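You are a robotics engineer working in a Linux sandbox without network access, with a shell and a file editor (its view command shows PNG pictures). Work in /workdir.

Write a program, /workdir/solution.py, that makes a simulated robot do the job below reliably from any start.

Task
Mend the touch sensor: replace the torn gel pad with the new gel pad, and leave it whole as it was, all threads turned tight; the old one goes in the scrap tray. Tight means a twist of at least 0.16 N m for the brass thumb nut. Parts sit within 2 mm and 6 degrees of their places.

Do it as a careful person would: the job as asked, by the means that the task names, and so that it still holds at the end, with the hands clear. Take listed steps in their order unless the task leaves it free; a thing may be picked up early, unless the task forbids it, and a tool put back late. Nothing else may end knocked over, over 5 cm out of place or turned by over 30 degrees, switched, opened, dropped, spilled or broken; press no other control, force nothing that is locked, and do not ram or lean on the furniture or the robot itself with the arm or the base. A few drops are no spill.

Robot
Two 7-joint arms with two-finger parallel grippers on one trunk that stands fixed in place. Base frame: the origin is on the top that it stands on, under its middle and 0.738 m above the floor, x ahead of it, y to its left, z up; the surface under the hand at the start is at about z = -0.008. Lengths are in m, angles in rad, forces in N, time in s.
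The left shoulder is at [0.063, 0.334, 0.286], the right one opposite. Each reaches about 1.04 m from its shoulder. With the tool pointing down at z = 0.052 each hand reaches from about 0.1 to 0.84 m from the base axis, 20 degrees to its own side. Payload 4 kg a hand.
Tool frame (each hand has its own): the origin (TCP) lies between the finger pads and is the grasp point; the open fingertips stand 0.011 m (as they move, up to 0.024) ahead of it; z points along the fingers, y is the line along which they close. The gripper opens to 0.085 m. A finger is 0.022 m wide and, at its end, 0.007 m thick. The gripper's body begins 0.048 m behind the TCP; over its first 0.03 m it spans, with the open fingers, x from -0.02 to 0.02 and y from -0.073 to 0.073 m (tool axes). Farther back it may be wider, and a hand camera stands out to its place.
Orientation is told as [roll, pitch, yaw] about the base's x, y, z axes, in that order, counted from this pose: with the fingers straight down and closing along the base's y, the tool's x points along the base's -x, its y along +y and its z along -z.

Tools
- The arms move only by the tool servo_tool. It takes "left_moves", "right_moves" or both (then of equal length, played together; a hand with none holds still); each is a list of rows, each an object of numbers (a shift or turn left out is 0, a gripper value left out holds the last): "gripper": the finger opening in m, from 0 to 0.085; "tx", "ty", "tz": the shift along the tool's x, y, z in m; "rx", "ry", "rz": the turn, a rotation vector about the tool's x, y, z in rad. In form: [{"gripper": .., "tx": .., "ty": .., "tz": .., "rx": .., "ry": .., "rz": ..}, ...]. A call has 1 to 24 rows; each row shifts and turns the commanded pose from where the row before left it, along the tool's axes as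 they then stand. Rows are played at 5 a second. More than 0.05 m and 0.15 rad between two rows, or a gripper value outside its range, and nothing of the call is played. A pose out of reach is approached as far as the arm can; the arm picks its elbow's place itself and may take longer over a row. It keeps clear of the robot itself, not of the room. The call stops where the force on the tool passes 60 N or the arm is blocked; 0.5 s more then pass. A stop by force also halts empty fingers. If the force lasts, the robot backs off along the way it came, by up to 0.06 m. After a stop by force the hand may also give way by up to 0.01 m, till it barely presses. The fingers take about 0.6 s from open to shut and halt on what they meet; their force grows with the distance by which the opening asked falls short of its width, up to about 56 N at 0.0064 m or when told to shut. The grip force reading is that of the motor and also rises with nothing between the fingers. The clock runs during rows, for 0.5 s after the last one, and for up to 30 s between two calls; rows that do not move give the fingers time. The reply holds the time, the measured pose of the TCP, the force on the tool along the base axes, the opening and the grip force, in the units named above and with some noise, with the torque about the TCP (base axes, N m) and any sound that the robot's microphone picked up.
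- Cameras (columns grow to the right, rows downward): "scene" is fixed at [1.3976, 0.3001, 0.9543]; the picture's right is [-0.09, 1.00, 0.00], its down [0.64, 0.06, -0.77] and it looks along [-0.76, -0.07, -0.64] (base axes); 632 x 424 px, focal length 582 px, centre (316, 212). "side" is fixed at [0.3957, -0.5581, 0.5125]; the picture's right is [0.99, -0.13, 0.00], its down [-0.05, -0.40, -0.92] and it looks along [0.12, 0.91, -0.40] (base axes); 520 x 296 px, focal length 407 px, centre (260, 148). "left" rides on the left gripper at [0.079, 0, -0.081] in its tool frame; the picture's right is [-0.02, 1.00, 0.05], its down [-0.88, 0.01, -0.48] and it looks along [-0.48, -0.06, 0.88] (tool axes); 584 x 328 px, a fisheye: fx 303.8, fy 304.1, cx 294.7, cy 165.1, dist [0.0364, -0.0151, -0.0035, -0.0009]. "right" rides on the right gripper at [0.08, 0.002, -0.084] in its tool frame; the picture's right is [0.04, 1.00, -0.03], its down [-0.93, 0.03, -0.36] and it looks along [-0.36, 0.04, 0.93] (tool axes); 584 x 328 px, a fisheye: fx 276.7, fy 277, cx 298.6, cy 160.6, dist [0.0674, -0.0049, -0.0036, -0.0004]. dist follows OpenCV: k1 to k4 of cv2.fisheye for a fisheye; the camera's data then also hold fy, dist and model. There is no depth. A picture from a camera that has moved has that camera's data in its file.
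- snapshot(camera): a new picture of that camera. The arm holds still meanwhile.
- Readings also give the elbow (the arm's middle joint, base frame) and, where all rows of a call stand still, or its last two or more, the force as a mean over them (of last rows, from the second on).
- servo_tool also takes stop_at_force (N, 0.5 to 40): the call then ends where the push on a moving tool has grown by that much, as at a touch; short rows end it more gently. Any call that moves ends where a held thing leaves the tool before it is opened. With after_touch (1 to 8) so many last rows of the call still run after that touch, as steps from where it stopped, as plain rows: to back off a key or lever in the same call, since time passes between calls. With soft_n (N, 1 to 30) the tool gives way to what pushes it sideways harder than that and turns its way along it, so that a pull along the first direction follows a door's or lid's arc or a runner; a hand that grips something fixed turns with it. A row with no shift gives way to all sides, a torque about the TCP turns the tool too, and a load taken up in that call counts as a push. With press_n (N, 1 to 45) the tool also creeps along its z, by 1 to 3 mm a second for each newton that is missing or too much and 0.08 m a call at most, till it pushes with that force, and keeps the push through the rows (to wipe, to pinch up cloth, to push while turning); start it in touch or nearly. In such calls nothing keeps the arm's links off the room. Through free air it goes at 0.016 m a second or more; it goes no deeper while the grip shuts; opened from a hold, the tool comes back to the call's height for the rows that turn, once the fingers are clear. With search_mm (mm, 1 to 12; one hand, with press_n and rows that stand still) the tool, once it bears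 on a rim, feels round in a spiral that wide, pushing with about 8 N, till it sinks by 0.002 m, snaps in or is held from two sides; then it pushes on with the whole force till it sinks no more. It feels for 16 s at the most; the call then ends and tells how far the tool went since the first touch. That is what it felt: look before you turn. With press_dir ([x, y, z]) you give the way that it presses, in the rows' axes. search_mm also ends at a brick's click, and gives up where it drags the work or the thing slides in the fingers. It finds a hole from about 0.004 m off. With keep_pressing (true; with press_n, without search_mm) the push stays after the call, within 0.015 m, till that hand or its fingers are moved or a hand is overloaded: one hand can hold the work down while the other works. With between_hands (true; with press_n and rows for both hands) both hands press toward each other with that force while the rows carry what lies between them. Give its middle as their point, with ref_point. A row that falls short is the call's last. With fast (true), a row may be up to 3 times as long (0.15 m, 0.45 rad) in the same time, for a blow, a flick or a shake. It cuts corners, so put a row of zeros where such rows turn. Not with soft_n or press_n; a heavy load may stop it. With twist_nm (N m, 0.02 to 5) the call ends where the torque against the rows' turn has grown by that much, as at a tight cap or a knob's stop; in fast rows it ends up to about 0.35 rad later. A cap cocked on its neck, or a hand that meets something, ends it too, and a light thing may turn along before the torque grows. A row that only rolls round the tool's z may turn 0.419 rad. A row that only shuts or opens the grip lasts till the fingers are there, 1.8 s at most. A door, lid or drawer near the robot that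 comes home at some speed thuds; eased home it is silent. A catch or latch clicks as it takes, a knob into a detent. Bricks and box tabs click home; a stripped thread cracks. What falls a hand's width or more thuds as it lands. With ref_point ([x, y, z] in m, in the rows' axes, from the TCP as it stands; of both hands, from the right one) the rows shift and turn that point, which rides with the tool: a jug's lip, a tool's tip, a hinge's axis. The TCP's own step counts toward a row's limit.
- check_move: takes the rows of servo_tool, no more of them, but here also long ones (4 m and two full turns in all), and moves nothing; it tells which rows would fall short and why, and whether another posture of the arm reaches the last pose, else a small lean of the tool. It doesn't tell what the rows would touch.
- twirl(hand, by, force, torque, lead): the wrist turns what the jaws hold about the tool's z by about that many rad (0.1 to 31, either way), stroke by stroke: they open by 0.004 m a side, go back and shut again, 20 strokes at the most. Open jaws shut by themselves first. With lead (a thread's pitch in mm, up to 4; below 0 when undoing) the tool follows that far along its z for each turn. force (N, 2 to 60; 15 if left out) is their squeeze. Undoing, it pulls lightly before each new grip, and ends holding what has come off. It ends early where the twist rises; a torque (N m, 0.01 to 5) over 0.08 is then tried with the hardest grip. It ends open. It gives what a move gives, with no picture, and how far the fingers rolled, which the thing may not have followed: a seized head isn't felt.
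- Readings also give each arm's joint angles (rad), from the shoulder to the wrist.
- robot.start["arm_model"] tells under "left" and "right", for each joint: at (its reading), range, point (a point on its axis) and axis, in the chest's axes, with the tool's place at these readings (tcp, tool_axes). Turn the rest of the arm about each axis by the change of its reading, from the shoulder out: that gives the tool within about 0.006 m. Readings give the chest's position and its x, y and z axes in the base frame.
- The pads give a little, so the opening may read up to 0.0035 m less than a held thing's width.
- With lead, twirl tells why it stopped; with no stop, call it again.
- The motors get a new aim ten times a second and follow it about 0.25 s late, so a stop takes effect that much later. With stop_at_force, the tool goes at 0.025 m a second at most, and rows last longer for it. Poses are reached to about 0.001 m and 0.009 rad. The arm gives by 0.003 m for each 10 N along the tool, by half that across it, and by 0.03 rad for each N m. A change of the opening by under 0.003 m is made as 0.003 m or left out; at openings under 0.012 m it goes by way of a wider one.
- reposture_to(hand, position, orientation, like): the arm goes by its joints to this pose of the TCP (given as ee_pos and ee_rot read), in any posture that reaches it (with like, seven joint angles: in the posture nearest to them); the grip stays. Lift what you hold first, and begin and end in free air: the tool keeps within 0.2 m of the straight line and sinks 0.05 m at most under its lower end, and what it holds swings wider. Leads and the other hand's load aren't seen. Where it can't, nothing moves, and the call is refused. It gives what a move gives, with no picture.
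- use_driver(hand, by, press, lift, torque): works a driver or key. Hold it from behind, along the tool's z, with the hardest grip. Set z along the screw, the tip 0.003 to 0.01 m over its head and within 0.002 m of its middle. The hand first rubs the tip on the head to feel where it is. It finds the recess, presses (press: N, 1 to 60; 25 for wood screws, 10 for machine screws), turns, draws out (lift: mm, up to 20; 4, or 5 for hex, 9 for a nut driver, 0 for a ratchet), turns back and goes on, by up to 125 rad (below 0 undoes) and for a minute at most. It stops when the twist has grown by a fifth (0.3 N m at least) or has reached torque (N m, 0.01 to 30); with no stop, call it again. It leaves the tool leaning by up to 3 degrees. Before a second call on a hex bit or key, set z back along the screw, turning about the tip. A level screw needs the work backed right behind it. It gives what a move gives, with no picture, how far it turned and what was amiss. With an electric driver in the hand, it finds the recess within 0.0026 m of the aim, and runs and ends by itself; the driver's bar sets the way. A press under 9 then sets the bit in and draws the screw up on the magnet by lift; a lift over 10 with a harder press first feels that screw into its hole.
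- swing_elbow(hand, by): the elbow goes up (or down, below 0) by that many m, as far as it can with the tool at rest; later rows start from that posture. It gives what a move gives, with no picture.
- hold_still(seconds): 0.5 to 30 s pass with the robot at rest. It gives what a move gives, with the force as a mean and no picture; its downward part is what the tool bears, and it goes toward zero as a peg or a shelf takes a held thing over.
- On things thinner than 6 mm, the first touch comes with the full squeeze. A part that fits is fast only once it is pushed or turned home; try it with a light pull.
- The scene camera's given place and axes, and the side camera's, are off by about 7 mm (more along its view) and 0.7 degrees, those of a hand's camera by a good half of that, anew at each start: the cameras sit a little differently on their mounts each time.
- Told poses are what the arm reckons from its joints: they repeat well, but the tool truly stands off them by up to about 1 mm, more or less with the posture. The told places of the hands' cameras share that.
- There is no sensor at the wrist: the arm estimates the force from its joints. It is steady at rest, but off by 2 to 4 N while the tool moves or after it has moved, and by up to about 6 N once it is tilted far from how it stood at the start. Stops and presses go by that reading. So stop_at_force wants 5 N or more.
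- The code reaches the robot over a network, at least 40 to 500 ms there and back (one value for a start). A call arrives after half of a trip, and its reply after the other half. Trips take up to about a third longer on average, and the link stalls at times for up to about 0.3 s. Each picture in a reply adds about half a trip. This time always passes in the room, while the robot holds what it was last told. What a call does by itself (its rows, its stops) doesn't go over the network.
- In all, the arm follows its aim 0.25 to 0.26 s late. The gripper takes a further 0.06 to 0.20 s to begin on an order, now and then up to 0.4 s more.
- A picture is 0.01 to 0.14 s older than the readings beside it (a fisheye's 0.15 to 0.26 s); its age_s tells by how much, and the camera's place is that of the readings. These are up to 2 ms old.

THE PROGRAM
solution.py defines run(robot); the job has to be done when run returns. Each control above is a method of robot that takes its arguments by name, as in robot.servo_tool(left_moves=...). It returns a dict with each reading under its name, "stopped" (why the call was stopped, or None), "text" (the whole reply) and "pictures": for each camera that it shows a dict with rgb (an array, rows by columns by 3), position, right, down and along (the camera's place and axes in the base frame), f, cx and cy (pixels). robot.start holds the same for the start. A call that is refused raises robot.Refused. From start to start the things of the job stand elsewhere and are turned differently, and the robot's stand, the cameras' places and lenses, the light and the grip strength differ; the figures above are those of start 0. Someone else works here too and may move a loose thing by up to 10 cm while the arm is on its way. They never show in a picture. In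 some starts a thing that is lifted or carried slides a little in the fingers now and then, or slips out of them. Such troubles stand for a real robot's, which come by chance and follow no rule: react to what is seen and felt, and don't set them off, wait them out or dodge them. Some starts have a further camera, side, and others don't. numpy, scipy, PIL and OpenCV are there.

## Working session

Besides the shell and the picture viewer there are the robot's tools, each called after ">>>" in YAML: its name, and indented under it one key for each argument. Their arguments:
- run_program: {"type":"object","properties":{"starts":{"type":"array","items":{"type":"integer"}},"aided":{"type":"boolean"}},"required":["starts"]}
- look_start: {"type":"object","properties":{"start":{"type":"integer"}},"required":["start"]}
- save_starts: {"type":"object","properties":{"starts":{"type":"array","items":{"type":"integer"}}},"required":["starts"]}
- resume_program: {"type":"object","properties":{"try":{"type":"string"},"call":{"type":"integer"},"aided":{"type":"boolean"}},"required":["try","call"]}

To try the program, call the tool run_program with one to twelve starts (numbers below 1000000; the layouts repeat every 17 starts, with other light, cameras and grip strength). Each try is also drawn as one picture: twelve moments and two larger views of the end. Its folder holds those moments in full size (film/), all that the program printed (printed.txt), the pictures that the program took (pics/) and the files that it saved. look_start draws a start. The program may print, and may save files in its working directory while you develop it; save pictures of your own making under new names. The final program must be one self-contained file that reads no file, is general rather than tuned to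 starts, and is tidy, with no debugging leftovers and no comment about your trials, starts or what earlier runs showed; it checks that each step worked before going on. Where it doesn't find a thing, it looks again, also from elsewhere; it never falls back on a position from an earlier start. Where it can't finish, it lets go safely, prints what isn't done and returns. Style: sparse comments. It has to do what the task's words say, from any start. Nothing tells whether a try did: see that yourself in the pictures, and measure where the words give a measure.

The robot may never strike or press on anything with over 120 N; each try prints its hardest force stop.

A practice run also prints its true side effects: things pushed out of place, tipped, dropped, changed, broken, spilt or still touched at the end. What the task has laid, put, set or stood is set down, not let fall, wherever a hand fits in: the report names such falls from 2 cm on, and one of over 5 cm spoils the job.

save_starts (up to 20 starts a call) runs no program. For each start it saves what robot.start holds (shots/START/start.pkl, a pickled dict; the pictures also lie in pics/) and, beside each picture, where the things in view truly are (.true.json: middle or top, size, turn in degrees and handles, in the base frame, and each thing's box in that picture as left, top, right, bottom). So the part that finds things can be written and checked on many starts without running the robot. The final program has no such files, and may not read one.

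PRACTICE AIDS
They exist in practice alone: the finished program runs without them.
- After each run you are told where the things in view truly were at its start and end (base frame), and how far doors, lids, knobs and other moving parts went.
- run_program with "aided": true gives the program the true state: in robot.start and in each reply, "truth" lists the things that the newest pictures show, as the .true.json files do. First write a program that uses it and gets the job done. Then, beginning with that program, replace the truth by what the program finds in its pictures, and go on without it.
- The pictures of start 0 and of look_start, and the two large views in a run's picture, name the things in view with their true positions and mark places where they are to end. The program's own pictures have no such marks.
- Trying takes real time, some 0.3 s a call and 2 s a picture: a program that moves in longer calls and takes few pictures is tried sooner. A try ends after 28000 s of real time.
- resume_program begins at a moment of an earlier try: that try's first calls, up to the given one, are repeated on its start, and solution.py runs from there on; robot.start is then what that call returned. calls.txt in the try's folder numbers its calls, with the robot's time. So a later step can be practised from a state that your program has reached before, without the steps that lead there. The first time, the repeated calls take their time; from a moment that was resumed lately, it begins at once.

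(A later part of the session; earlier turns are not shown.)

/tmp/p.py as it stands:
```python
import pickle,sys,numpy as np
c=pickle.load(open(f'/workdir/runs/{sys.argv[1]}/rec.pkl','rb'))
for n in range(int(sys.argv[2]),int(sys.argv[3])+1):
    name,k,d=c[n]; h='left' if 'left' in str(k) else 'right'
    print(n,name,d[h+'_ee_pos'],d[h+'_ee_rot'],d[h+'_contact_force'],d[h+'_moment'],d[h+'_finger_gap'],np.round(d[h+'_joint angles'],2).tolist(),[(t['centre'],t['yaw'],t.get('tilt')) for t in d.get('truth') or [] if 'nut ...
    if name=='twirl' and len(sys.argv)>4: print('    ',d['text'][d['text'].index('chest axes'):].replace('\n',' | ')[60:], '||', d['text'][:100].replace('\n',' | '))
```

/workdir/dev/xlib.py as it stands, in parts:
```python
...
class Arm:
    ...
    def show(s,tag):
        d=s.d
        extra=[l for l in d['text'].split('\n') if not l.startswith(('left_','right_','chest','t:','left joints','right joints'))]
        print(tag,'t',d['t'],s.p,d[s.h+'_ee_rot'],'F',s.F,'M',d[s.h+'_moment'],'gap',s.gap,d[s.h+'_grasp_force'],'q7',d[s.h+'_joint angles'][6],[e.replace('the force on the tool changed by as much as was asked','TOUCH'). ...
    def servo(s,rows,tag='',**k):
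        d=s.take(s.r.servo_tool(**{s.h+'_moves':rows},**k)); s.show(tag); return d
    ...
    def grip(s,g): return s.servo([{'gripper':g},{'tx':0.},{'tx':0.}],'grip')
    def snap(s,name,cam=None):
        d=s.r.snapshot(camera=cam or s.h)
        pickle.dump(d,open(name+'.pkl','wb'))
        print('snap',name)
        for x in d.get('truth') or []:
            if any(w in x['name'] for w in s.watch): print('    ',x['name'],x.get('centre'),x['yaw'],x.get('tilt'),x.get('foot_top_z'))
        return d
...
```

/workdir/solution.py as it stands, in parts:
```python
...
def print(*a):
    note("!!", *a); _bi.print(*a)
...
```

View /workdir/runs/016_start129/film.png

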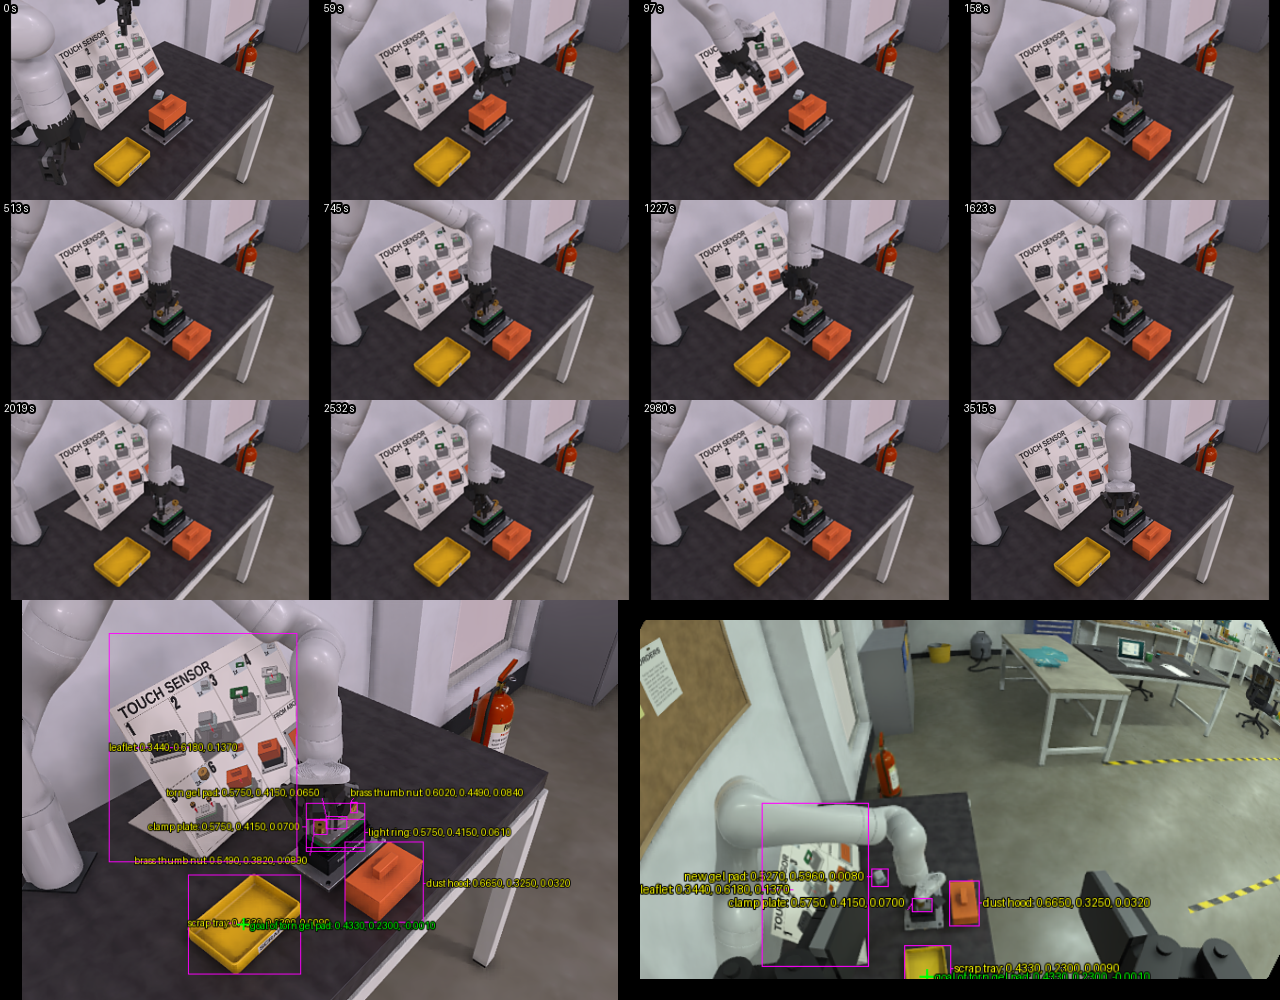

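```bash
cd /workdir; sed -i "s/^    name,k,d=c\[n\];\(.*\)$/    name,k,d=c[n];\1\n    if h+'_ee_pos' not in d:\n        print(n,name,[(t['centre'],t['yaw'],t.get('tilt')) for t in d.get('truth') or [] if 'nut' in t['name'] and 'centre' in t]); continue/" /tmp/p.py; sed -i "s/d\['text'\]\[d\['text'\].index('chest axes'):\].replace('\\\\n',' | ')\[60:\]/d['text'][-330:].replace('\\\\n',' | ')/" /tmp/p.py; cp /tmp/p.py dev/nutcalls.py
python3 /tmp/p.py 016_start129 92 104 v; python3 /tmp/p.py 016_start132 93 104; python3 /tmp/p.py 016_start131 96 116; python3 /tmp/p.py 016_start129 127 136 | grep snap
```

```text
92 snapshot [([0.549, 0.382, 0.082], 52.0, 0), ([0.602, 0.449, 0.084], 0.0, 0)]
93 servo_tool [0.5488, 0.3815, 0.1438] [0.005, -0.007, -3.023] [-1.4, 0.6, 3.4] [-0.03, -0.22, -0.08] 0.0381 [-0.11, 0.6, -0.0, 1.59, -0.0, 0.96, -0.01] [([0.549, 0.382, 0.082], 52.0, 0), ([0.602, 0.449, 0.084], 0.0, 0)]
94 servo_tool [0.5488, 0.3815, 0.1034] [0.0, -0.002, -3.023] [-2.1, 1.5, -0.1] [-0.21, -0.39, 0.0] 0.0381 [-0.11, 0.65, 0.0, 1.64, 0.0, 0.85, -0.01] [([0.549, 0.382, 0.082], 52.0, 0), ([0.602, 0.449, 0.084], 0.0, 0)]
95 twirl [0.5482, 0.3813, 0.1058] [-0.005, 0.002, 0.457] [-1.1, 0.5, 2.2] [-0.12, -0.14, -0.1] 0.0346 [0.44, 0.8, 0.93, 1.66, -0.73, 1.06, -2.88] [([0.549, 0.382, 0.084], 72.0, 0), ([0.602, 0.449, 0.084], 0.0, 0)]
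      | right_moment: [0.07, 0.25, 0.72] | right_finger_gap: 0.0851 | right_grasp_force: 0.1 | right_joint angles: [0.791, -0.106, -0.026, 1.004, -0.012, 1.045, 0.012] | right_elbow: [0.032, -0.366, 0.7043] | chest position: [-0.0, -0.0001, 0.2859] | chest axes: [[1.0, 0.0, 0.0], [0.0, 1.0, 0.0], [0.0, 0.0, 1.0]] | fingers rolled: -12.933 | strokes: 6 || t: 240.2 | left_ee_pos: [0.5482, 0.3813, 0.1058] | left_ee_rot: [-0.005, 0.002, 0.457] | left_contact_forc
96 servo_tool [0.5489, 0.3815, 0.1034] [-0.005, 0.002, 0.457] [-0.3, -0.3, 1.1] [0.09, -0.02, -0.06] 0.0346 [0.44, 0.81, 0.92, 1.66, -0.73, 1.05, -2.88] [([0.549, 0.382, 0.084], 72.0, 0), ([0.602, 0.449, 0.084], 0.0, 0)]
97 twirl [0.5482, 0.3811, 0.1072] [-0.009, 0.0, 0.456] [-3.1, -0.4, 0.1] [0.09, -0.41, 0.04] 0.0346 [0.44, 0.8, 0.93, 1.66, -0.73, 1.06, -2.87] [([0.549, 0.382, 0.086], 72.0, 0), ([0.602, 0.449, 0.084], 0.0, 0)]
      | right_moment: [0.09, 0.22, 0.73] | right_finger_gap: 0.0851 | right_grasp_force: 0.1 | right_joint angles: [0.791, -0.106, -0.026, 1.004, -0.012, 1.045, 0.012] | right_elbow: [0.032, -0.366, 0.7043] | chest position: [-0.0, -0.0001, 0.2859] | chest axes: [[1.0, 0.0, 0.0], [0.0, 1.0, 0.0], [0.0, 0.0, 1.0]] | fingers rolled: -12.566 | strokes: 5 || t: 309.5 | left_ee_pos: [0.5482, 0.3811, 0.1072] | left_ee_rot: [-0.009, 0.0, 0.456] | left_contact_force:
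98 servo_tool [0.5481, 0.3822, 0.1036] [0.0, -0.002, 0.456] [-2.1, -0.4, 0.1] [0.08, -0.28, 0.01] 0.0346 [0.44, 0.81, 0.93, 1.67, -0.73, 1.05, -2.87] [([0.549, 0.382, 0.086], 72.0, 0), ([0.602, 0.449, 0.084], 0.0, 0)]
99 twirl [0.5481, 0.3813, 0.1064] [-0.014, -0.002, 0.457] [-1.0, 1.3, 1.1] [-0.15, -0.06, -0.03] 0.0346 [0.44, 0.8, 0.92, 1.67, -0.74, 1.05, -2.87] [([0.549, 0.382, 0.089], 72.0, 0), ([0.602, 0.449, 0.084], 0.0, 0)]
      | right_moment: [0.14, 0.21, 0.76] | right_finger_gap: 0.0851 | right_grasp_force: 0.1 | right_joint angles: [0.791, -0.106, -0.026, 1.004, -0.012, 1.045, 0.012] | right_elbow: [0.032, -0.366, 0.7043] | chest position: [-0.0, -0.0001, 0.2859] | chest axes: [[1.0, 0.0, 0.0], [0.0, 1.0, 0.0], [0.0, 0.0, 1.0]] | fingers rolled: -12.566 | strokes: 5 || t: 378.8 | left_ee_pos: [0.5481, 0.3813, 0.1064] | left_ee_rot: [-0.014, -0.002, 0.457] | left_contact_for
100 servo_tool [0.5484, 0.382, 0.1041] [-0.002, 0.003, 0.457] [-0.9, 0.7, 0.6] [-0.06, -0.09, -0.05] 0.0346 [0.44, 0.81, 0.93, 1.66, -0.73, 1.06, -2.88] [([0.549, 0.382, 0.089], 72.0, 0), ([0.602, 0.449, 0.084], 0.0, 0)]
101 twirl [0.5483, 0.381, 0.1047] [0.002, 0.0, -2.077] [-2.2, 0.2, 0.6] [-0.04, -0.27, -0.07] 0.0333 [0.07, 0.65, 0.28, 1.65, -0.22, 0.87, -0.77] [([0.549, 0.382, 0.089], -110.0, 0), ([0.602, 0.449, 0.084], 0.0, 0)]
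     _grasp_force: 0.2 | right_joint angles: [0.789, -0.106, -0.028, 1.004, -0.012, 1.045, 0.012] | right_elbow: [0.032, -0.366, 0.7043] | chest position: [-0.0, -0.0001, 0.2859] | chest axes: [[1.0, 0.0, 0.0], [0.0, 1.0, 0.0], [0.0, 0.0, 1.0]] | fingers rolled: -3.7 | strokes: 5 | stopped: it turns too hard, or the strokes slip, at about 1.28 N m || t: 429.6 | left_ee_pos: [0.5483, 0.381, 0.1047] | left_ee_rot: [0.002, 0.0, -2.077] | left_contact_force: 
102 servo_tool [0.5482, 0.3821, 0.1034] [0.0, 0.0, -2.077] [-2.2, -0.4, 0.6] [0.06, -0.24, -0.02] 0.0336 [0.07, 0.66, 0.28, 1.65, -0.22, 0.87, -0.77] [([0.549, 0.382, 0.089], -110.0, 0), ([0.602, 0.449, 0.084], 0.0, 0)]
103 twirl [0.5489, 0.3824, 0.1048] [0.002, 0.004, -1.93] [-1.0, -1.9, 1.7] [0.24, -0.08, -0.13] 0.0336 [0.09, 0.66, 0.32, 1.65, -0.25, 0.87, -0.89] [([0.549, 0.382, 0.089], -111.0, 0), ([0.602, 0.449, 0.084], 0.0, 0)]
     rasp_force: 0.1 | right_joint angles: [0.789, -0.106, -0.028, 1.004, -0.012, 1.045, 0.012] | right_elbow: [0.032, -0.366, 0.7043] | chest position: [-0.0, -0.0001, 0.2859] | chest axes: [[1.0, 0.0, 0.0], [0.0, 1.0, 0.0], [0.0, 0.0, 1.0]] | fingers rolled: -0.122 | strokes: 2 | stopped: it turns too hard, or the strokes slip, at about 1.20 N m || t: 444.0 | left_ee_pos: [0.5489, 0.3824, 0.1048] | left_ee_rot: [0.002, 0.004, -1.93] | left_contact_force
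104 servo_tool [0.549, 0.3814, 0.1037] [0.002, 0.004, -1.93] [-1.6, -1.1, 1.4] [0.05, -0.17, -0.11] 0.0336 [0.1, 0.66, 0.32, 1.65, -0.25, 0.87, -0.89] [([0.549, 0.382, 0.089], -111.0, 0), ([0.602, 0.449, 0.084], 0.0, 0)]
93 snapshot [([0.579, 0.355, 0.084], -123.0, 0), ([0.639, 0.416, 0.083], 45.0, 0)]
94 servo_tool [0.5789, 0.3557, 0.1446] [0.0, 0.002, -3.136] [0.7, -3.1, -1.3] [0.44, 0.16, -0.05] 0.0379 [-0.01, 0.65, 0.06, 1.49, -0.05, 1.01, 0.08] [([0.579, 0.355, 0.084], -123.0, 0), ([0.639, 0.416, 0.083], 45.0, 0)]
95 servo_tool [0.5792, 0.3556, 0.1041] [0.0, 0.0, -3.136] [1.1, -2.2, -0.7] [0.3, 0.0, 0.09] 0.0379 [-0.02, 0.7, 0.06, 1.53, -0.05, 0.91, 0.09] [([0.579, 0.355, 0.084], -123.0, 0), ([0.639, 0.416, 0.083], 45.0, 0)]
96 twirl [0.5791, 0.3554, 0.1078] [0.003, -0.012, 0.347] [1.2, -3.2, 0.0] [0.4, -0.02, -0.04] 0.0353 [0.46, 0.84, 0.9, 1.56, -0.72, 1.09, -2.87] [([0.579, 0.355, 0.087], 77.0, 0), ([0.639, 0.416, 0.083], 45.0, 0)]
97 servo_tool [0.5792, 0.3553, 0.1041] [-0.002, -0.002, 0.348] [2.5, -1.8, -1.2] [0.14, 0.3, 0.06] 0.0353 [0.45, 0.85, 0.9, 1.56, -0.72, 1.09, -2.87] [([0.579, 0.355, 0.087], 77.0, 0), ([0.639, 0.416, 0.083], 45.0, 0)]
98 twirl [0.5791, 0.3551, 0.1065] [0.007, 0.0, 0.346] [1.9, -2.5, 0.4] [0.3, 0.32, -0.13] 0.0348 [0.45, 0.84, 0.89, 1.55, -0.7, 1.1, -2.88] [([0.579, 0.355, 0.089], 78.0, 0), ([0.639, 0.416, 0.083], 45.0, 0)]
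99 servo_tool [0.5787, 0.3551, 0.1042] [-0.002, 0.002, 0.346] [2.4, -4.5, 1.1] [0.51, 0.39, -0.09] 0.0348 [0.44, 0.84, 0.89, 1.55, -0.71, 1.1, -2.87] [([0.579, 0.355, 0.089], 78.0, 0), ([0.639, 0.416, 0.083], 45.0, 0)]
100 twirl [0.5791, 0.3554, 0.1042] [-0.002, 0.004, -2.571] [0.2, -3.0, 0.7] [0.3, 0.06, -0.06] 0.0343 [0.04, 0.7, 0.14, 1.54, -0.12, 0.91, -0.43] [([0.579, 0.355, 0.089], 78.0, 0), ([0.639, 0.416, 0.083], 45.0, 0)]
101 servo_tool [0.5791, 0.3554, 0.1042] [-0.002, 0.004, -2.571] [0.2, -3.1, 0.6] [0.31, 0.05, -0.06] 0.0343 [0.04, 0.7, 0.14, 1.54, -0.12, 0.91, -0.43] [([0.579, 0.355, 0.089], 78.0, 0), ([0.639, 0.416, 0.083], 45.0, 0)]
102 twirl [0.5792, 0.3557, 0.1053] [0.0, 0.003, -2.447] [2.2, -3.9, -0.3] [0.42, 0.21, -0.23] 0.0336 [0.06, 0.7, 0.18, 1.54, -0.14, 0.91, -0.53] [([0.579, 0.355, 0.089], 77.0, 0), ([0.639, 0.416, 0.083], 45.0, 0)]
103 servo_tool [0.5792, 0.3557, 0.1053] [0.0, 0.003, -2.447] [2.4, -3.8, -0.2] [0.41, 0.24, -0.23] 0.0336 [0.06, 0.7, 0.18, 1.54, -0.14, 0.91, -0.53] [([0.579, 0.355, 0.089], 77.0, 0), ([0.639, 0.416, 0.083], 45.0, 0)]
104 twirl [0.5792, 0.3556, 0.104] [0.002, 0.007, -2.33] [1.4, -2.4, -0.5] [0.33, 0.11, 0.06] 0.0336 [0.08, 0.7, 0.21, 1.54, -0.17, 0.91, -0.63] [([0.579, 0.355, 0.089], 77.0, 0), ([0.639, 0.416, 0.083], 45.0, 0)]
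96 snapshot [([0.564, 0.259, 0.081], 40.0, 0), ([0.63, 0.315, 0.081], 40.0, 0)]
97 servo_tool [0.5643, 0.2595, 0.1426] [0.002, 0.002, 3.051] [-1.8, -2.0, 0.1] [0.14, -0.16, -0.04] 0.0381 [0.18, 0.63, 0.07, 1.53, -0.05, 0.98, 0.0] [([0.564, 0.259, 0.081], 40.0, 0), ([0.63, 0.315, 0.081], 40.0, 0)]
98 servo_tool [0.5645, 0.2595, 0.1023] [0.002, 0.002, 3.051] [-1.8, -0.6, 0.5] [0.0, -0.19, -0.02] 0.0381 [0.18, 0.68, 0.07, 1.58, -0.06, 0.88, 0.0] [([0.564, 0.259, 0.081], 40.0, 0), ([0.63, 0.315, 0.081], 40.0, 0)]
99 twirl [0.5637, 0.2594, 0.1057] [-0.002, 0.003, 0.251] [-1.6, -2.1, 0.2] [0.21, -0.05, -0.11] 0.0348 [0.65, 0.83, 0.9, 1.59, -0.72, 1.08, -2.95] [([0.564, 0.259, 0.083], -120.0, 0), ([0.63, 0.315, 0.081], 40.0, 0)]
100 servo_tool [0.5642, 0.2592, 0.1024] [-0.002, 0.003, 0.251] [1.1, -0.8, -1.0] [0.06, 0.26, -0.19] 0.0348 [0.65, 0.83, 0.9, 1.6, -0.72, 1.08, -2.94] [([0.564, 0.259, 0.083], -120.0, 0), ([0.63, 0.315, 0.081], 40.0, 0)]
101 twirl [0.564, 0.2595, 0.105] [-0.003, 0.01, 0.244] [-1.2, -0.9, 0.2] [0.09, -0.2, -0.04] 0.0345 [0.64, 0.82, 0.88, 1.59, -0.7, 1.08, -2.95] [([0.564, 0.259, 0.085], -121.0, 0), ([0.63, 0.315, 0.081], 40.0, 0)]
102 servo_tool [0.5638, 0.2595, 0.1027] [0.0, -0.002, 0.246] [-1.2, -1.0, -0.2] [0.06, -0.12, 0.01] 0.0345 [0.65, 0.82, 0.88, 1.6, -0.7, 1.06, -2.95] [([0.564, 0.259, 0.085], -121.0, 0), ([0.63, 0.315, 0.081], 40.0, 0)]
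103 twirl [0.5644, 0.2594, 0.1057] [-0.005, -0.005, 0.253] [-2.5, -1.9, -0.2] [0.25, -0.31, -0.09] 0.0345 [0.64, 0.82, 0.88, 1.6, -0.7, 1.06, -2.96] [([0.564, 0.259, 0.088], -120.0, 0), ([0.63, 0.315, 0.081], 40.0, 0)]
104 servo_tool [0.5638, 0.2599, 0.1022] [0.0, 0.002, 0.253] [-1.8, -1.8, -1.2] [0.2, -0.26, -0.09] 0.0345 [0.64, 0.82, 0.88, 1.6, -0.7, 1.06, -2.96] [([0.564, 0.259, 0.088], -120.0, 0), ([0.63, 0.315, 0.081], 40.0, 0)]
105 twirl [0.5644, 0.2586, 0.1029] [0.0, 0.002, -1.07] [-1.3, -2.1, 0.1] [0.29, -0.19, -0.15] 0.0336 [0.47, 0.73, 0.55, 1.59, -0.44, 0.95, -1.85] [([0.564, 0.259, 0.088], 57.0, 0), ([0.63, 0.315, 0.081], 40.0, 0)]
106 servo_tool [0.5644, 0.2586, 0.1029] [0.0, 0.002, -1.07] [-1.4, -2.1, 0.2] [0.29, -0.21, -0.15] 0.0336 [0.47, 0.73, 0.55, 1.59, -0.44, 0.95, -1.85] [([0.564, 0.259, 0.088], 57.0, 0), ([0.63, 0.315, 0.081], 40.0, 0)]
107 twirl [0.5643, 0.2594, 0.1038] [0.002, -0.003, 0.274] [-0.7, -2.7, 0.7] [0.32, -0.17, -0.1] 0.0345 [0.66, 0.83, 0.9, 1.6, -0.72, 1.07, -2.97] [([0.564, 0.259, 0.088], 62.0, 0), ([0.63, 0.315, 0.081], 40.0, 0)]
108 servo_tool [0.5643, 0.2596, 0.1028] [0.002, -0.003, 0.274] [-2.3, -1.7, 0.2] [0.17, -0.37, -0.06] 0.0345 [0.66, 0.83, 0.9, 1.6, -0.72, 1.07, -2.97] [([0.564, 0.259, 0.088], 62.0, 0), ([0.63, 0.315, 0.081], 40.0, 0)]
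109 twirl [0.5635, 0.2591, 0.1035] [0.0, -0.012, 0.253] [-1.1, -2.5, -1.3] [0.34, -0.02, -0.02] 0.0345 [0.65, 0.82, 0.89, 1.61, -0.71, 1.05, -2.96] [([0.564, 0.259, 0.088], 62.0, 0), ([0.63, 0.315, 0.081], 40.0, 0)]
110 servo_tool [0.5641, 0.259, 0.1021] [0.0, -0.002, 0.253] [-1.6, -2.8, -1.0] [0.29, -0.18, 0.03] 0.0345 [0.65, 0.83, 0.88, 1.6, -0.71, 1.06, -2.96] [([0.564, 0.259, 0.088], 62.0, 0), ([0.63, 0.315, 0.081], 40.0, 0)]
111 twirl [0.5643, 0.2594, 0.1033] [0.002, -0.003, 0.241] [1.4, 0.2, -0.9] [-0.13, 0.15, -0.08] 0.0345 [0.64, 0.82, 0.88, 1.6, -0.7, 1.06, -2.95] [([0.564, 0.259, 0.088], 62.0, 0), ([0.63, 0.315, 0.081], 40.0, 0)]
112 servo_tool [0.5643, 0.2594, 0.1033] [0.002, -0.002, 0.241] [1.2, -0.1, -0.6] [-0.09, 0.12, -0.08] 0.0345 [0.64, 0.82, 0.88, 1.6, -0.7, 1.06, -2.95] [([0.564, 0.259, 0.088], 62.0, 0), ([0.63, 0.315, 0.081], 40.0, 0)]
113 twirl [0.5639, 0.2593, 0.1035] [0.0, -0.002, 0.264] [-1.2, -2.1, 0.3] [0.33, -0.23, 0.0] 0.0345 [0.65, 0.82, 0.88, 1.6, -0.7, 1.07, -2.97] [([0.564, 0.259, 0.088], 62.0, 0), ([0.63, 0.315, 0.081], 40.0, 0)]
114 servo_tool [0.5638, 0.2594, 0.1025] [0.0, 0.0, 0.264] [-1.4, -2.4, -0.5] [0.33, -0.22, -0.02] 0.0345 [0.65, 0.82, 0.88, 1.6, -0.7, 1.06, -2.97] [([0.564, 0.259, 0.088], 62.0, 0), ([0.63, 0.315, 0.081], 40.0, 0)]
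115 twirl [0.5643, 0.2587, 0.1079] [0.0, -0.01, 0.283] [0.3, -0.1, -2.1] [0.04, 0.16, -0.12] 0.0237 [0.66, 0.82, 0.91, 1.6, -0.72, 1.07, -2.98] [([0.564, 0.259, 0.093], 166.0, 0), ([0.63, 0.315, 0.081], 40.0, 0)]
116 servo_tool [0.5642, 0.2588, 0.1079] [0.0, -0.01, 0.283] [0.4, 0.1, -1.8] [0.01, 0.18, -0.12] 0.0237 [0.66, 0.82, 0.91, 1.6, -0.72, 1.07, -2.98] [([0.564, 0.259, 0.093], 166.0, 0), ([0.63, 0.315, 0.081], 40.0, 0)]
127 snapshot [([0.549, 0.382, 0.089], -111.0, 0), ([0.602, 0.449, 0.084], 0.0, 0)]
131 snapshot [([0.549, 0.382, 0.089], -111.0, 0), ([0.602, 0.449, 0.084], 0.0, 0)]
136 snapshot [([0.549, 0.382, 0.089], -111.0, 0), ([0.602, 0.449, 0.084], 0.0, 0)]
```

```bash
cd /workdir; grep -n twirl runs/016_start129/calls.txt | head -8 | cut -c1-200; grep -n twirl runs/016_start132/calls.txt | head -5 | cut -c1-200; cat dev/xlib.py | head -60
```

```text
95:95 240.2 s twirl
97:97 309.5 s twirl
99:99 378.8 s twirl
101:101 429.6 s twirl
103:103 444.0 s twirl
105:105 459.4 s twirl
107:107 483.9 s twirl
109:109 498.9 s twirl
96:96 228.2 s twirl
98:98 297.3 s twirl
100:100 327.2 s twirl
102:102 340.9 s twirl
104:104 354.9 s twirl
import numpy as np, pickle, time, json
from scipy.spatial.transform import Rotation as Rot
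T0=time.time(); LIMIT=900
R0=np.diag([-1.,1,-1])
np.set_printoptions(precision=4,suppress=True,linewidth=200)
def down(yaw): return Rot.from_euler('z',yaw).as_matrix()@R0
class Arm:
    def __init__(s,robot,hand):
        s.r=robot; s.h=hand; s.take(robot.start); s.n=0; s.watch=[]
    def take(s,d):
        if time.time()-T0>LIMIT: raise RuntimeError('out of time')
        s.d=d; s.p=np.array(d[s.h+'_ee_pos']); s.R=Rot.from_euler('xyz',d[s.h+'_ee_rot']).as_matrix()@R0
        s.gap=d[s.h+'_finger_gap']; s.F=np.array(d[s.h+'_contact_force'])
        return d
    def show(s,tag):
        d=s.d
        extra=[l for l in d['text'].split('\n') if not l.startswith(('left_','right_','chest','t:','left joints','right joints'))]
        print(tag,'t',d['t'],s.p,d[s.h+'_ee_rot'],'F',s.F,'M',d[s.h+'_moment'],'gap',s.gap,d[s.h+'_grasp_force'],'q7',d[s.h+'_joint angles'][6],[e.replace('the force on the tool changed by as much as was asked','TOUCH').split('; the commanded')[0] for e in extra])
    def servo(s,rows,tag='',**k):
        d=s.take(s.r.servo_tool(**{s.h+'_moves':rows},**k)); s.show(tag); return d
    def go(s,p,R=None,grip=None,step=0.04,hold=0,tag='go',**k):
        p=np.array(p,float)
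        if R is None: R=s.R
        for _ in range(4):
            rv=Rot.from_matrix(s.R.T@R).as_rotvec(); dp=p-s.p
            n=max(1,int(np.ceil(max(np.linalg.norm(dp)/step,np.linalg.norm(rv)/0.14))))
            rows=[]; Rc=s.R.copy()
            for i in range(min(n,24-hold)):
                t=Rc.T@dp/n
                rows.append(dict(zip(['tx','ty','tz','rx','ry','rz'],map(float,[*t,*(rv/n)]))))
                Rc=Rc@Rot.from_rotvec(rv/n).as_matrix()
            if grip is not None: rows[0]['gripper']=grip
            d=s.servo(rows+[{'tx':0.}]*hold,tag+' '+str(p),**k)
            if n<=24-hold or d['stopped']: return d
    def grip(s,g): return s.servo([{'gripper':g},{'tx':0.},{'tx':0.}],'grip')
    def snap(s,name,cam=None):
        d=s.r.snapshot(camera=cam or s.h)
        pickle.dump(d,open(name+'.pkl','wb'))
        print('snap',name)
        for x in d.get('truth') or []:
            if any(w in x['name'] for w in s.watch): print('    ',x['name'],x.get('centre'),x['yaw'],x.get('tilt'),x.get('foot_top_z'))
        return d
def things(d):
    t=d['truth']; t=t['things'] if isinstance(t,dict) else t
    return {x['name']:x for x in t if 'centre' in x}

def tip(g):
    return 0.011+0.05715*(np.sqrt(1-(g/0.1143-0.096)**2)-0.7627)
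```

```bash
cd /workdir; for s in 124 126 127 128 131 134 135; do echo "=========== $s"; grep -B5 -A7 '!!' runs/016_start$s/log.txt | grep -v twirl | cut -c1-230 | head -n -6; done
```

```text
=========== 124
[330 1461.8] inspect first thumb nut [0.94 0.91 0.88] [0.4185 0.2553 0.068 ] [ 0.   0.  -0.1] 0.0000
[330 1461.8] === bring dust hood put_on_seat
[336 1467.6] inspect dust hood [ 0.03 -0.01 -0.03] [ 0.1764  0.0284 -0.0062] [ 0.9 -0.4  0. ] 1.7000
[336 1467.6] !! dust hood: it is not seen where it should be
[341 1474.0]    likeliest 1 dust hood []
[344 1478.0]    likeliest 1 dust hood [((1.0), ([0.2048, 0.0968, 0.0296]), 1), ((1.0), ([0.2048, 0.0968, 0.0297]), 1), ((1.0), ([0.2048, 0.0968, 0.0296]), 1)]
[347 1483.6]    likeliest 1 dust hood [((1.0), ([0.2047, 0.0974, 0.0295]), 1), ((1.0), ([0.2047, 0.0974, 0.0295]), 1), ((1.0), ([0.2047, 0.0974, 0.0295]), 1)]
[351 1490.3]    likeliest 2 dust hood [((0.98), ([0.2049, 0.0977, 0.0288]), 0), ((0.98), ([0.2049, 0.0978, 0.0288]), 0), ((0.98), ([0.2049, 0.0978, 0.0288]), 0)]
[351 1490.3]    confirm dust hood [ 0.2048  0.0978 -0.0062] [-87.1814   0.    ]
[357 1498.2] inspect dust hood [0.96 0.93 0.9 ] [ 0.2045  0.098  -0.0062] [-0.2 -0.2  0. ] -0.1000
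[360 1504.5]    grip 0.0159 32.0000 0.0161 [-0.2 -0.1  0. ] twist -0.5100 -0.0000 0.0000 [ 0.  0. 75.]
--
=========== 126
[192  693.3]    touch at 0.1000 [-0.2  0.3]
[197  697.8] inspect torn gel pad [1.   0.97 0.94] [0.4563 0.0545 0.001 ] [-0.2 -0.2  0. ] -0.5000
[197  697.8] === bring new gel pad put_on_seat
[203  702.8] inspect new gel pad [1.   0.97 0.94] [ 0.6214  0.4009 -0.003 ] [0.3 0.1 0. ] -0.1000
[206  708.5]    grip 0.0242 0.1000 0.0355 [0.1 0.2 1.3] twist -0.7700 0.0000 0.0000 [ 0.  0. 28.]
[206  708.5] !! new gel pad: the fingers missed it
[211  714.1]    likeliest 1 new gel pad []
[214  719.5]    likeliest 1 new gel pad [((0.93), ([0.6745, 0.319 , 0.0095]), 0), ((0.93), ([0.6745, 0.319 , 0.0095]), 0), ((0.93), ([0.6745, 0.319 , 0.0095]), 0)]
[218  728.7]    likeliest 1 new gel pad [((0.98), ([0.6753, 0.3187, 0.0104]), 7), ((0.98), ([0.6753, 0.3187, 0.0104]), 7), ((0.98), ([0.6753, 0.3187, 0.0104]), 7)]
[222  735.0]    likeliest 2 new gel pad [((0.93), ([0.674 , 0.3199, 0.0118]), 7), ((0.93), ([0.674 , 0.3199, 0.0118]), 7), ((0.86), ([0.6744, 0.3193, 0.0097]), 2)]
[222  735.0]    confirm new gel pad [ 0.6745  0.3195 -0.0008] [141.5216   0.    ]
[228  742.3] inspect new gel pad [0.98 0.95 0.92] [ 0.6747  0.3193 -0.0008] [-0.3 -0.   0. ] -0.1000
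[231  748.2]    grip 0.0355 87.9000 0.0355 [ 0.  -0.4  0.4] twist -0.6600 -0.0000 -0.0000 [ 0.  0. 28.]
[236  755.0]    in hand [0.93 0.89 0.85] 1.5000 -2.8000
[238  762.7]    touch at 1.8000 [0.6 0. ]
[239  764.3]    touch at 1.8000 [0.3 0.1]
[240  781.5]    press 12 {'search_mm': 3} [0.5199 0.268  0.0826]  [': [-0.0003, -0.0001, 0.0]\nchest position: [-0.0001, -0.0, 0.2857]\nchest axes: [[1.0, 0.0, 0.0001], [0.0, 1.0, 0.0001], [-0.0001, -0.0001, 1.0]]']
[240  781.5] !! new gel pad: it did not go on
[241  785.3]    pull 25.3000 
[245  794.1]    touch at 2.2000 [-0.  0.]
[246  795.5]    touch at 2.1000 [0.5 0. ]
[251  801.8]    likeliest 1 new gel pad [((1.0), ([0.6106, 0.3877, 0.0103]), 6), ((1.0), ([0.6106, 0.3877, 0.0103]), 6), ((1.0), ([0.6106, 0.3877, 0.0103]), 6)]
[255  808.6]    likeliest 2 new gel pad [((0.81), ([0.6101, 0.3877, 0.0094]), 3), ((0.81), ([0.6101, 0.3877, 0.0094]), 3), ((0.81), ([0.6101, 0.3877, 0.0094]), 3)]
[255  808.6]    confirm new gel pad [ 0.6098  0.3877 -0.003 ] [-173.7463    0.    ]
[260  814.0] inspect new gel pad [1.   0.97 0.94] [ 0.6092  0.3878 -0.003 ] [ 0.6 -0.1  0. ] -0.0000
--
=========== 127
[217  756.2] inspect torn gel pad [0.99 0.96 0.93] [ 0.4925  0.2204 -0.0016] [-0.7  0.6  0. ] 0.3000
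[217  756.2] === bring new gel pad put_on_seat
[224  761.9] inspect new gel pad [1.   0.97 0.94] [ 0.7275  0.5038 -0.0056] [0.1 0.  0. ] -0.2000
[227  767.5]    grip 0.0328 39.3000 0.0328 [0.2 0.6 0.2] twist -0.5100 0.0000 0.0000 [ 0.  0. 28.]
[232  773.6]    in hand [0.45 0.89 0.85] 0.3000 -4.8000
[232  773.6] !! new gel pad: it lies badly in the fingers
[233  777.5]    pull 29.7000 
[236  784.1]    touch at 4.8000 [0.3 0.3]
[237  785.5]    touch at 4.8000 [0.2 0.9]
[243  793.0]    likeliest 1 new gel pad [((0.97), ([0.5043, 0.5423, 0.0084]), 8), ((0.97), ([0.5043, 0.5423, 0.0084]), 8), ((0.97), ([0.5043, 0.5423, 0.0084]), 8)]
[247  799.3]    likeliest 2 new gel pad [((0.93), ([0.5024, 0.5436, 0.0072]), 5), ((0.87), ([0.5032, 0.5425, 0.0055]), 6), ((0.86), ([0.5032, 0.5425, 0.0055]), 6)]
[247  799.3]    confirm new gel pad [ 0.5026  0.543  -0.0056] [-128.9001    0.    ]
[252  803.6] inspect new gel pad [1.   0.97 0.94] [ 0.5026  0.5427 -0.0056] [0.2 0.2 0. ] -0.1000
--
[319  890.6]    touch at 5.3000 [-0.2 -0.4]
[328 1100.7] !! second thumb nut: there is no room to look at it
[333 1106.1]    likeliest 1 second thumb nut [((0.95), ([0.5711, 0.4528, 0.0712]), 7), ((0.95), ([0.5712, 0.4528, 0.0714]), 7), ((0.95), ([0.5706, 0.4527, 0.0701]), 5)]
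[337 1112.1]    likeliest 2 second thumb nut [((0.95), ([0.571 , 0.4517, 0.0721]), 2), ((0.95), ([0.571 , 0.4517, 0.0721]), 2), ((0.95), ([0.571 , 0.4517, 0.0722]), 2)]
[337 1112.1]    confirm second thumb nut [0.5713 0.4519 0.0658] [36.6903  0.    ]
[337 1112.1] === bring first thumb nut put_on_seat
[343 1118.1] inspect first thumb nut [0.93 0.9  0.87] [ 0.6224  0.3472 -0.0056] [ 0.1 -0.1  0. ] 0.0000
[346 1123.8]    grip 0.0204 37.7000 0.0212 [-0.5  0.2 -0.7] twist 0.0700 0.0000 0.0000 [ 0.  0. 26.]
[350 1127.3]    in hand [0.87 0.83 0.78] 0.8000 0.0000
--
=========== 128
[102  386.2]    grip 0.0200 86.2000 0.0207 [ 0.3  0.4 -6.4] twist -0.0600 0.0000 0.0000 [ 0.  0. 26.]
[103  390.2]    pull 30.2000 
[108  404.8]    touch at -0.0000 [0.1 0.2]
[113  410.0] inspect first thumb nut [0.21 0.19 0.15] [ 0.635   0.2102 -0.0098] [ 0.8 -0.4  0. ] -0.0000
[113  410.0] !! first thumb nut: it is not seen where it should be
[118  418.3]    likeliest 1 first thumb nut [((0.98), ([ 0.6344,  0.2206, -0.0066]), 14), ((0.94), ([ 0.6338,  0.2207, -0.0063]), 18), ((0.94), ([ 0.6348,  0.2213, -0.0063]), 18)]
[122  425.0]    likeliest 2 first thumb nut [((0.92), ([ 0.6353,  0.2183, -0.0021]), 5), ((0.91), ([ 0.6353,  0.2182, -0.0022]), 3), ((0.9), ([ 0.6356,  0.2179, -0.0021]), 1)]
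[122  425.0]    confirm first thumb nut [ 0.6355  0.218  -0.0098] [130.5305   0.    ]
[122  425.0] === bring second thumb nut put_aside
[128  432.3] inspect second thumb nut [0.95 0.92 0.89] [0.6792 0.3693 0.0597] [ 0.   0.  -0.1] 0.0000
--
[206  803.1]    tray shown 220 1.0000
[207  809.2]    touch at 0.1000 [-0.1 -1.2]
[212  814.3] inspect torn gel pad [0.98 0.95 0.92] [ 0.5001  0.1466 -0.0058] [-0.1  0.1  0. ] 0.2000
[212  814.3] === bring new gel pad put_on_seat
[218  821.2] inspect new gel pad [ 0.   -0.03 -0.06] [ 0.7755  0.5065 -0.0098] [0. 0. 0.] 0.0000
[218  821.2] !! new gel pad: it is not seen where it should be
[223  828.6]    likeliest 1 new gel pad []
[226  835.0]    likeliest 1 new gel pad [((1.0), ([0.7115, 0.4502, 0.0048]), 8), ((1.0), ([0.7115, 0.4502, 0.0048]), 8), ((0.99), ([0.7115, 0.4502, 0.0043]), 12)]
[229  842.7]    likeliest 1 new gel pad [((1.0), ([0.7109, 0.4489, 0.0025]), 5), ((1.0), ([0.7109, 0.4489, 0.0025]), 5), ((1.0), ([0.7109, 0.4489, 0.0025]), 5)]
[233  850.4]    likeliest 2 new gel pad [((0.9), ([0.7107, 0.4493, 0.0013]), 3), ((0.87), ([0.711 , 0.4504, 0.0035]), 8), ((0.86), ([0.7108, 0.4493, 0.0018]), 5)]
[233  850.4]    confirm new gel pad [ 0.7103  0.4494 -0.0098] [7.7098 0.    ]
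[238  857.8] inspect new gel pad [1.   0.97 0.94] [ 0.7098  0.4492 -0.0098] [-0.5 -0.1  0. ] 0.1000
[241  864.5]    grip 0.0318 80.0000 0.0320 [-0.3 -0.1  0.1] twist -0.0500 -0.0000 0.0000 [ 0.  0. 28.]
--
[314 1000.1]    touch at 5.3000 [-0.2  0.1]
[323 1213.6] !! second thumb nut: there is no room to look at it
[328 1220.9]    likeliest 1 second thumb nut [((0.98), ([0.6788, 0.3699, 0.0645]), 1), ((0.98), ([0.6788, 0.3699, 0.0645]), 1), ((0.94), ([0.6788, 0.3698, 0.0651]), 2)]
[332 1228.1]    likeliest 2 second thumb nut [((0.96), ([0.6786, 0.3696, 0.0656]), 2), ((0.96), ([0.6785, 0.3695, 0.0655]), 2), ((0.95), ([0.6786, 0.3695, 0.0655]), 1)]
[332 1228.1]    confirm second thumb nut [0.679  0.3695 0.0598] [-12.9261   0.    ]
[332 1228.1] === bring first thumb nut put_on_seat
[338 1236.4] inspect first thumb nut [0.95 0.92 0.89] [ 0.6353  0.2178 -0.0098] [0.2 0.2 0. ] -0.0000
[341 1243.4]    grip 0.0200 73.8000 0.0207 [-1.  -0.2  0.3] twist 0.1100 -0.0000 -0.0000 [ 0.  0. 26.]
[345 1247.8]    in hand [0.91 0.87 0.83] 0.5000 -0.2000
--
[348 1271.3]    press 12 {'search_mm': 3} [0.6203 0.3199 0.0912]  [': [-0.0006, 0.0, -0.0001]\nchest position: [-0.0001, 0.0001, 0.2859]\nchest axes: [[1.0, 0.0, 0.0], [0.0, 1.0, 0.0], [0.0, 0.0, 1.0]]']
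[357 1484.4] !! first thumb nut: there is no room to look at it
[362 1491.9]    likeliest 1 first thumb nut [((0.96), ([0.6215, 0.3204, 0.0652]), 3), ((0.96), ([0.6215, 0.3204, 0.0652]), 3), ((0.95), ([0.6214, 0.3204, 0.065 ]), 2)]
[366 1499.3]    likeliest 2 first thumb nut [((0.94), ([0.6218, 0.32  , 0.0666]), 2), ((0.93), ([0.6218, 0.3199, 0.0666]), 2), ((0.93), ([0.6218, 0.3199, 0.0666]), 2)]
[366 1499.3]    confirm first thumb nut [0.6221 0.32   0.0598] [18.2944  0.    ]
[366 1499.3] === bring dust hood put_on_seat
[372 1507.5] inspect dust hood [0.94 0.92 0.89] [ 0.4706  0.2849 -0.0098] [ 0.  -0.1  0. ] -0.1000
[375 1514.5]    grip 0.0152 79.2000 0.0150 [-0.3 -0.1 -0.9] twist 0.0400 0.0000 0.0000 [ 0.  0. 72.]
[380 1521.3]    in hand [0.94 0.9  0.86] 0.0000 1.1000
=========== 131
[289 1241.6]    touch at 6.2000 [-0.7  0.2]
[298 1455.1] !! second thumb nut: there is no room to look at it
[303 1460.2]    likeliest 1 second thumb nut [((0.96), ([0.6297, 0.3151, 0.0789]), 1), ((0.96), ([0.6297, 0.3151, 0.0789]), 1), ((0.93), ([0.6296, 0.3153, 0.0784]), 1)]
[307 1466.4]    likeliest 2 second thumb nut [((0.94), ([0.6298, 0.3146, 0.0806]), 1), ((0.94), ([0.6298, 0.3146, 0.0806]), 1), ((0.94), ([0.6297, 0.3145, 0.0806]), 2)]
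[307 1466.4]    confirm second thumb nut [0.63   0.3146 0.0727] [-11.2903   0.    ]
[307 1466.4] === bring first thumb nut put_on_seat
[313 1472.6] inspect first thumb nut [0.9  0.87 0.84] [ 0.478   0.3315 -0.0068] [ 0.1 -0.   0. ] 0.0000
[316 1478.2]    grip 0.0237 90.2000 0.0236 [-0.6  0.1 -0. ] twist -0.0900 0.0000 0.0000 [ 0.  0. 27.]
[320 1481.9]    in hand [0.85 0.81 0.77] 1.0000 -0.3000
--
=========== 134
[358 1423.5] !! first thumb nut: there is no room to look at it
[365 1435.0]    likeliest 1 first thumb nut [((0.93), ([0.1465, 0.0228, 0.0719]), 4), ((0.93), ([0.147 , 0.0229, 0.0728]), 2), ((0.93), ([0.147 , 0.0229, 0.0727]), 2)]
[369 1442.2]    likeliest 2 first thumb nut [((0.92), ([0.1476, 0.0229, 0.0752]), 2), ((0.92), ([0.1478, 0.0228, 0.0748]), 2), ((0.91), ([0.1476, 0.0228, 0.0749]), 3)]
[369 1442.2]    confirm first thumb nut [0.1479 0.0232 0.0681] [50.5975  0.    ]
[369 1442.2] === bring dust hood put_on_seat
[374 1447.7] inspect dust hood [0.99 0.96 0.93] [ 0.2639  0.1264 -0.0094] [ 0.  -0.1  0. ] 0.0000
[377 1454.3]    grip 0.0167 40.6000 0.0168 [-0.6  0.1 -0.5] twist 0.5400 0.0000 0.0000 [ 0.  0. 78.]
[381 1458.6]    in hand [0.96 0.92 0.88] 0.2000 0.5000
--
=========== 135
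[195  729.3]    touch at 4.7000 [ 0.3 -0. ]
[200  733.4] inspect torn gel pad [1.   0.97 0.94] [0.4728 0.0612 0.0007] [-0.3  0.   0. ] -0.2000
[200  733.4] === bring new gel pad put_on_seat
[206  739.6] inspect new gel pad [1.   0.97 0.94] [ 0.6656  0.1855 -0.0033] [-0.4  0.3  0. ] -0.4000
[209  745.6]    grip 0.0216 0.2000 0.0326 [-0.  -0.4  0.2] twist 1.3100 -0.0000 -0.0000 [ 0.  0. 28.]
[209  745.6] !! new gel pad: the fingers missed it
[215  754.7]    likeliest 1 new gel pad []
[218  760.2]    likeliest 1 new gel pad [((0.84), ([0.7526, 0.2193, 0.0058]), 19), ((0.84), ([0.7523, 0.2192, 0.0067]), 18), ((0.83), ([0.7527, 0.2193, 0.0082]), 0)]
[222  767.6]    likeliest 1 new gel pad [((1.0), ([0.7525, 0.2196, 0.0074]), 1), ((0.99), ([0.7545, 0.2186, 0.01  ]), 11), ((0.99), ([0.7545, 0.2186, 0.01  ]), 11)]
[226  774.0]    likeliest 2 new gel pad [((1.0), ([0.7527, 0.2194, 0.0084]), 1), ((0.98), ([0.7527, 0.2194, 0.0086]), 0), ((0.98), ([0.7527, 0.2194, 0.0086]), 0)]
[226  774.0]    confirm new gel pad [ 0.7527  0.2194 -0.0033] [62.6151  0.    ]
[231  779.2] inspect new gel pad [1.   0.97 0.94] [ 0.7526  0.219  -0.0033] [-0.4 -0.1  0. ] 0.2000
[234  785.2]    grip 0.0329 61.5000 0.0326 [-0.4 -0.1 -0.5] twist 1.2600 0.0000 0.0000 [ 0.  0. 31.]
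--
[301  878.6]    touch at 5.3000 [-0.4  0.3]
[310 1086.8] !! second thumb nut: there is no room to look at it
[315 1091.9]    likeliest 1 second thumb nut [((0.93), ([0.644 , 0.3263, 0.0735]), 5), ((0.93), ([0.644 , 0.3263, 0.0733]), 5), ((0.93), ([0.6438, 0.3263, 0.073 ]), 4)]
[319 1098.0]    likeliest 2 second thumb nut [((0.93), ([0.6436, 0.3256, 0.0742]), 2), ((0.93), ([0.6436, 0.3256, 0.0742]), 2), ((0.92), ([0.6436, 0.3256, 0.0741]), 2)]
[319 1098.0]    confirm second thumb nut [0.644  0.3258 0.0677] [35.4335  0.    ]
[319 1098.0] === bring first thumb nut put_on_seat
[325 1104.8] inspect first thumb nut [0.97 0.94 0.91] [ 0.5858  0.15   -0.0033] [-0.4  0.2  0. ] 0.0000
[328 1110.9]    grip 0.0212 57.2000 0.0211 [-0.3  0.1  0.3] twist 0.0100 0.0000 0.0000 [ 0.  0. 26.]
[332 1114.7]    in hand [0.93 0.9  0.86] 0.5000 0.1000
--
[359 1345.1]    in hand [0.92 0.87 0.84] 0.1000 -6.1000
[361 1352.4]    touch at 15.1000 [ 0.4 -0.7]
[362 1354.1]    touch at 14.3000 [ 0.6 -0.4]
[363 1371.7]    press 12 {'search_mm': 3} [0.6158 0.2991 0.1232]  [': [0.0003, -0.0009, -0.0001]\nchest position: [0.0, -0.0002, 0.286]\nchest axes: [[1.0, 0.0, 0.0002], [0.0, 1.0, 0.0001], [-0.0002, -0.0001, 1.0]]']
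[364 1388.5]    press 12 {'search_mm': 3} [0.6142 0.3015 0.1229]  [': [-0.0016, 0.0024, -0.0002]\nchest position: [0.0, -0.0002, 0.286]\nchest axes: [[1.0, 0.0, 0.0002], [0.0, 1.0, 0.0001], [-0.0002, -0.0001, 1.0]]']
[364 1388.5] !! dust hood: it did not go on
[365 1392.3]    pull 24.3000 
[369 1400.8]    touch at 7.1000 [ 0.8 -0. ]
[370 1402.3]    touch at 7.4000 [ 1.6 -0.1]
[376 1410.0]    likeliest 1 dust hood [((0.99), ([0.4815, 0.1941, 0.0324]), 3), ((0.99), ([0.4815, 0.1941, 0.0325]), 3), ((0.99), ([0.4815, 0.1941, 0.0325]), 3)]
[380 1416.0]    likeliest 2 dust hood [((0.9), ([0.4813, 0.1954, 0.0305]), 1), ((0.89), ([0.4813, 0.1954, 0.0305]), 1), ((0.89), ([0.4812, 0.1953, 0.0304]), 1)]
[380 1416.0]    confirm dust hood [ 0.4811  0.1952 -0.0033] [-3.4333  0.    ]
[385 1420.4] inspect dust hood [1.   0.97 0.94] [ 0.4809  0.1952 -0.0033] [-0.2  0.   0. ] 0.0000
--
```

```bash
cd /workdir; cat dev/xlib.py > solution.py; cat >> solution.py <<'EOF'
def run(robot):
    a=Arm(robot,'left'); a.show('start')
    def nut(): print('      ',[(t['centre'],t['yaw'],t.get('foot_top_z')) for t in a.d.get('truth') or [] if 'nut' in t['name'] and 'centre' in t][:1])
    a.snap('s'); 
    a.grip(0.012); nut()
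    for k in range(8):
        a.servo([{'tz':-0.001}]+[{'tz':0.}]*4,'pull'); nut()
EOF
```

```text
(no output)
```

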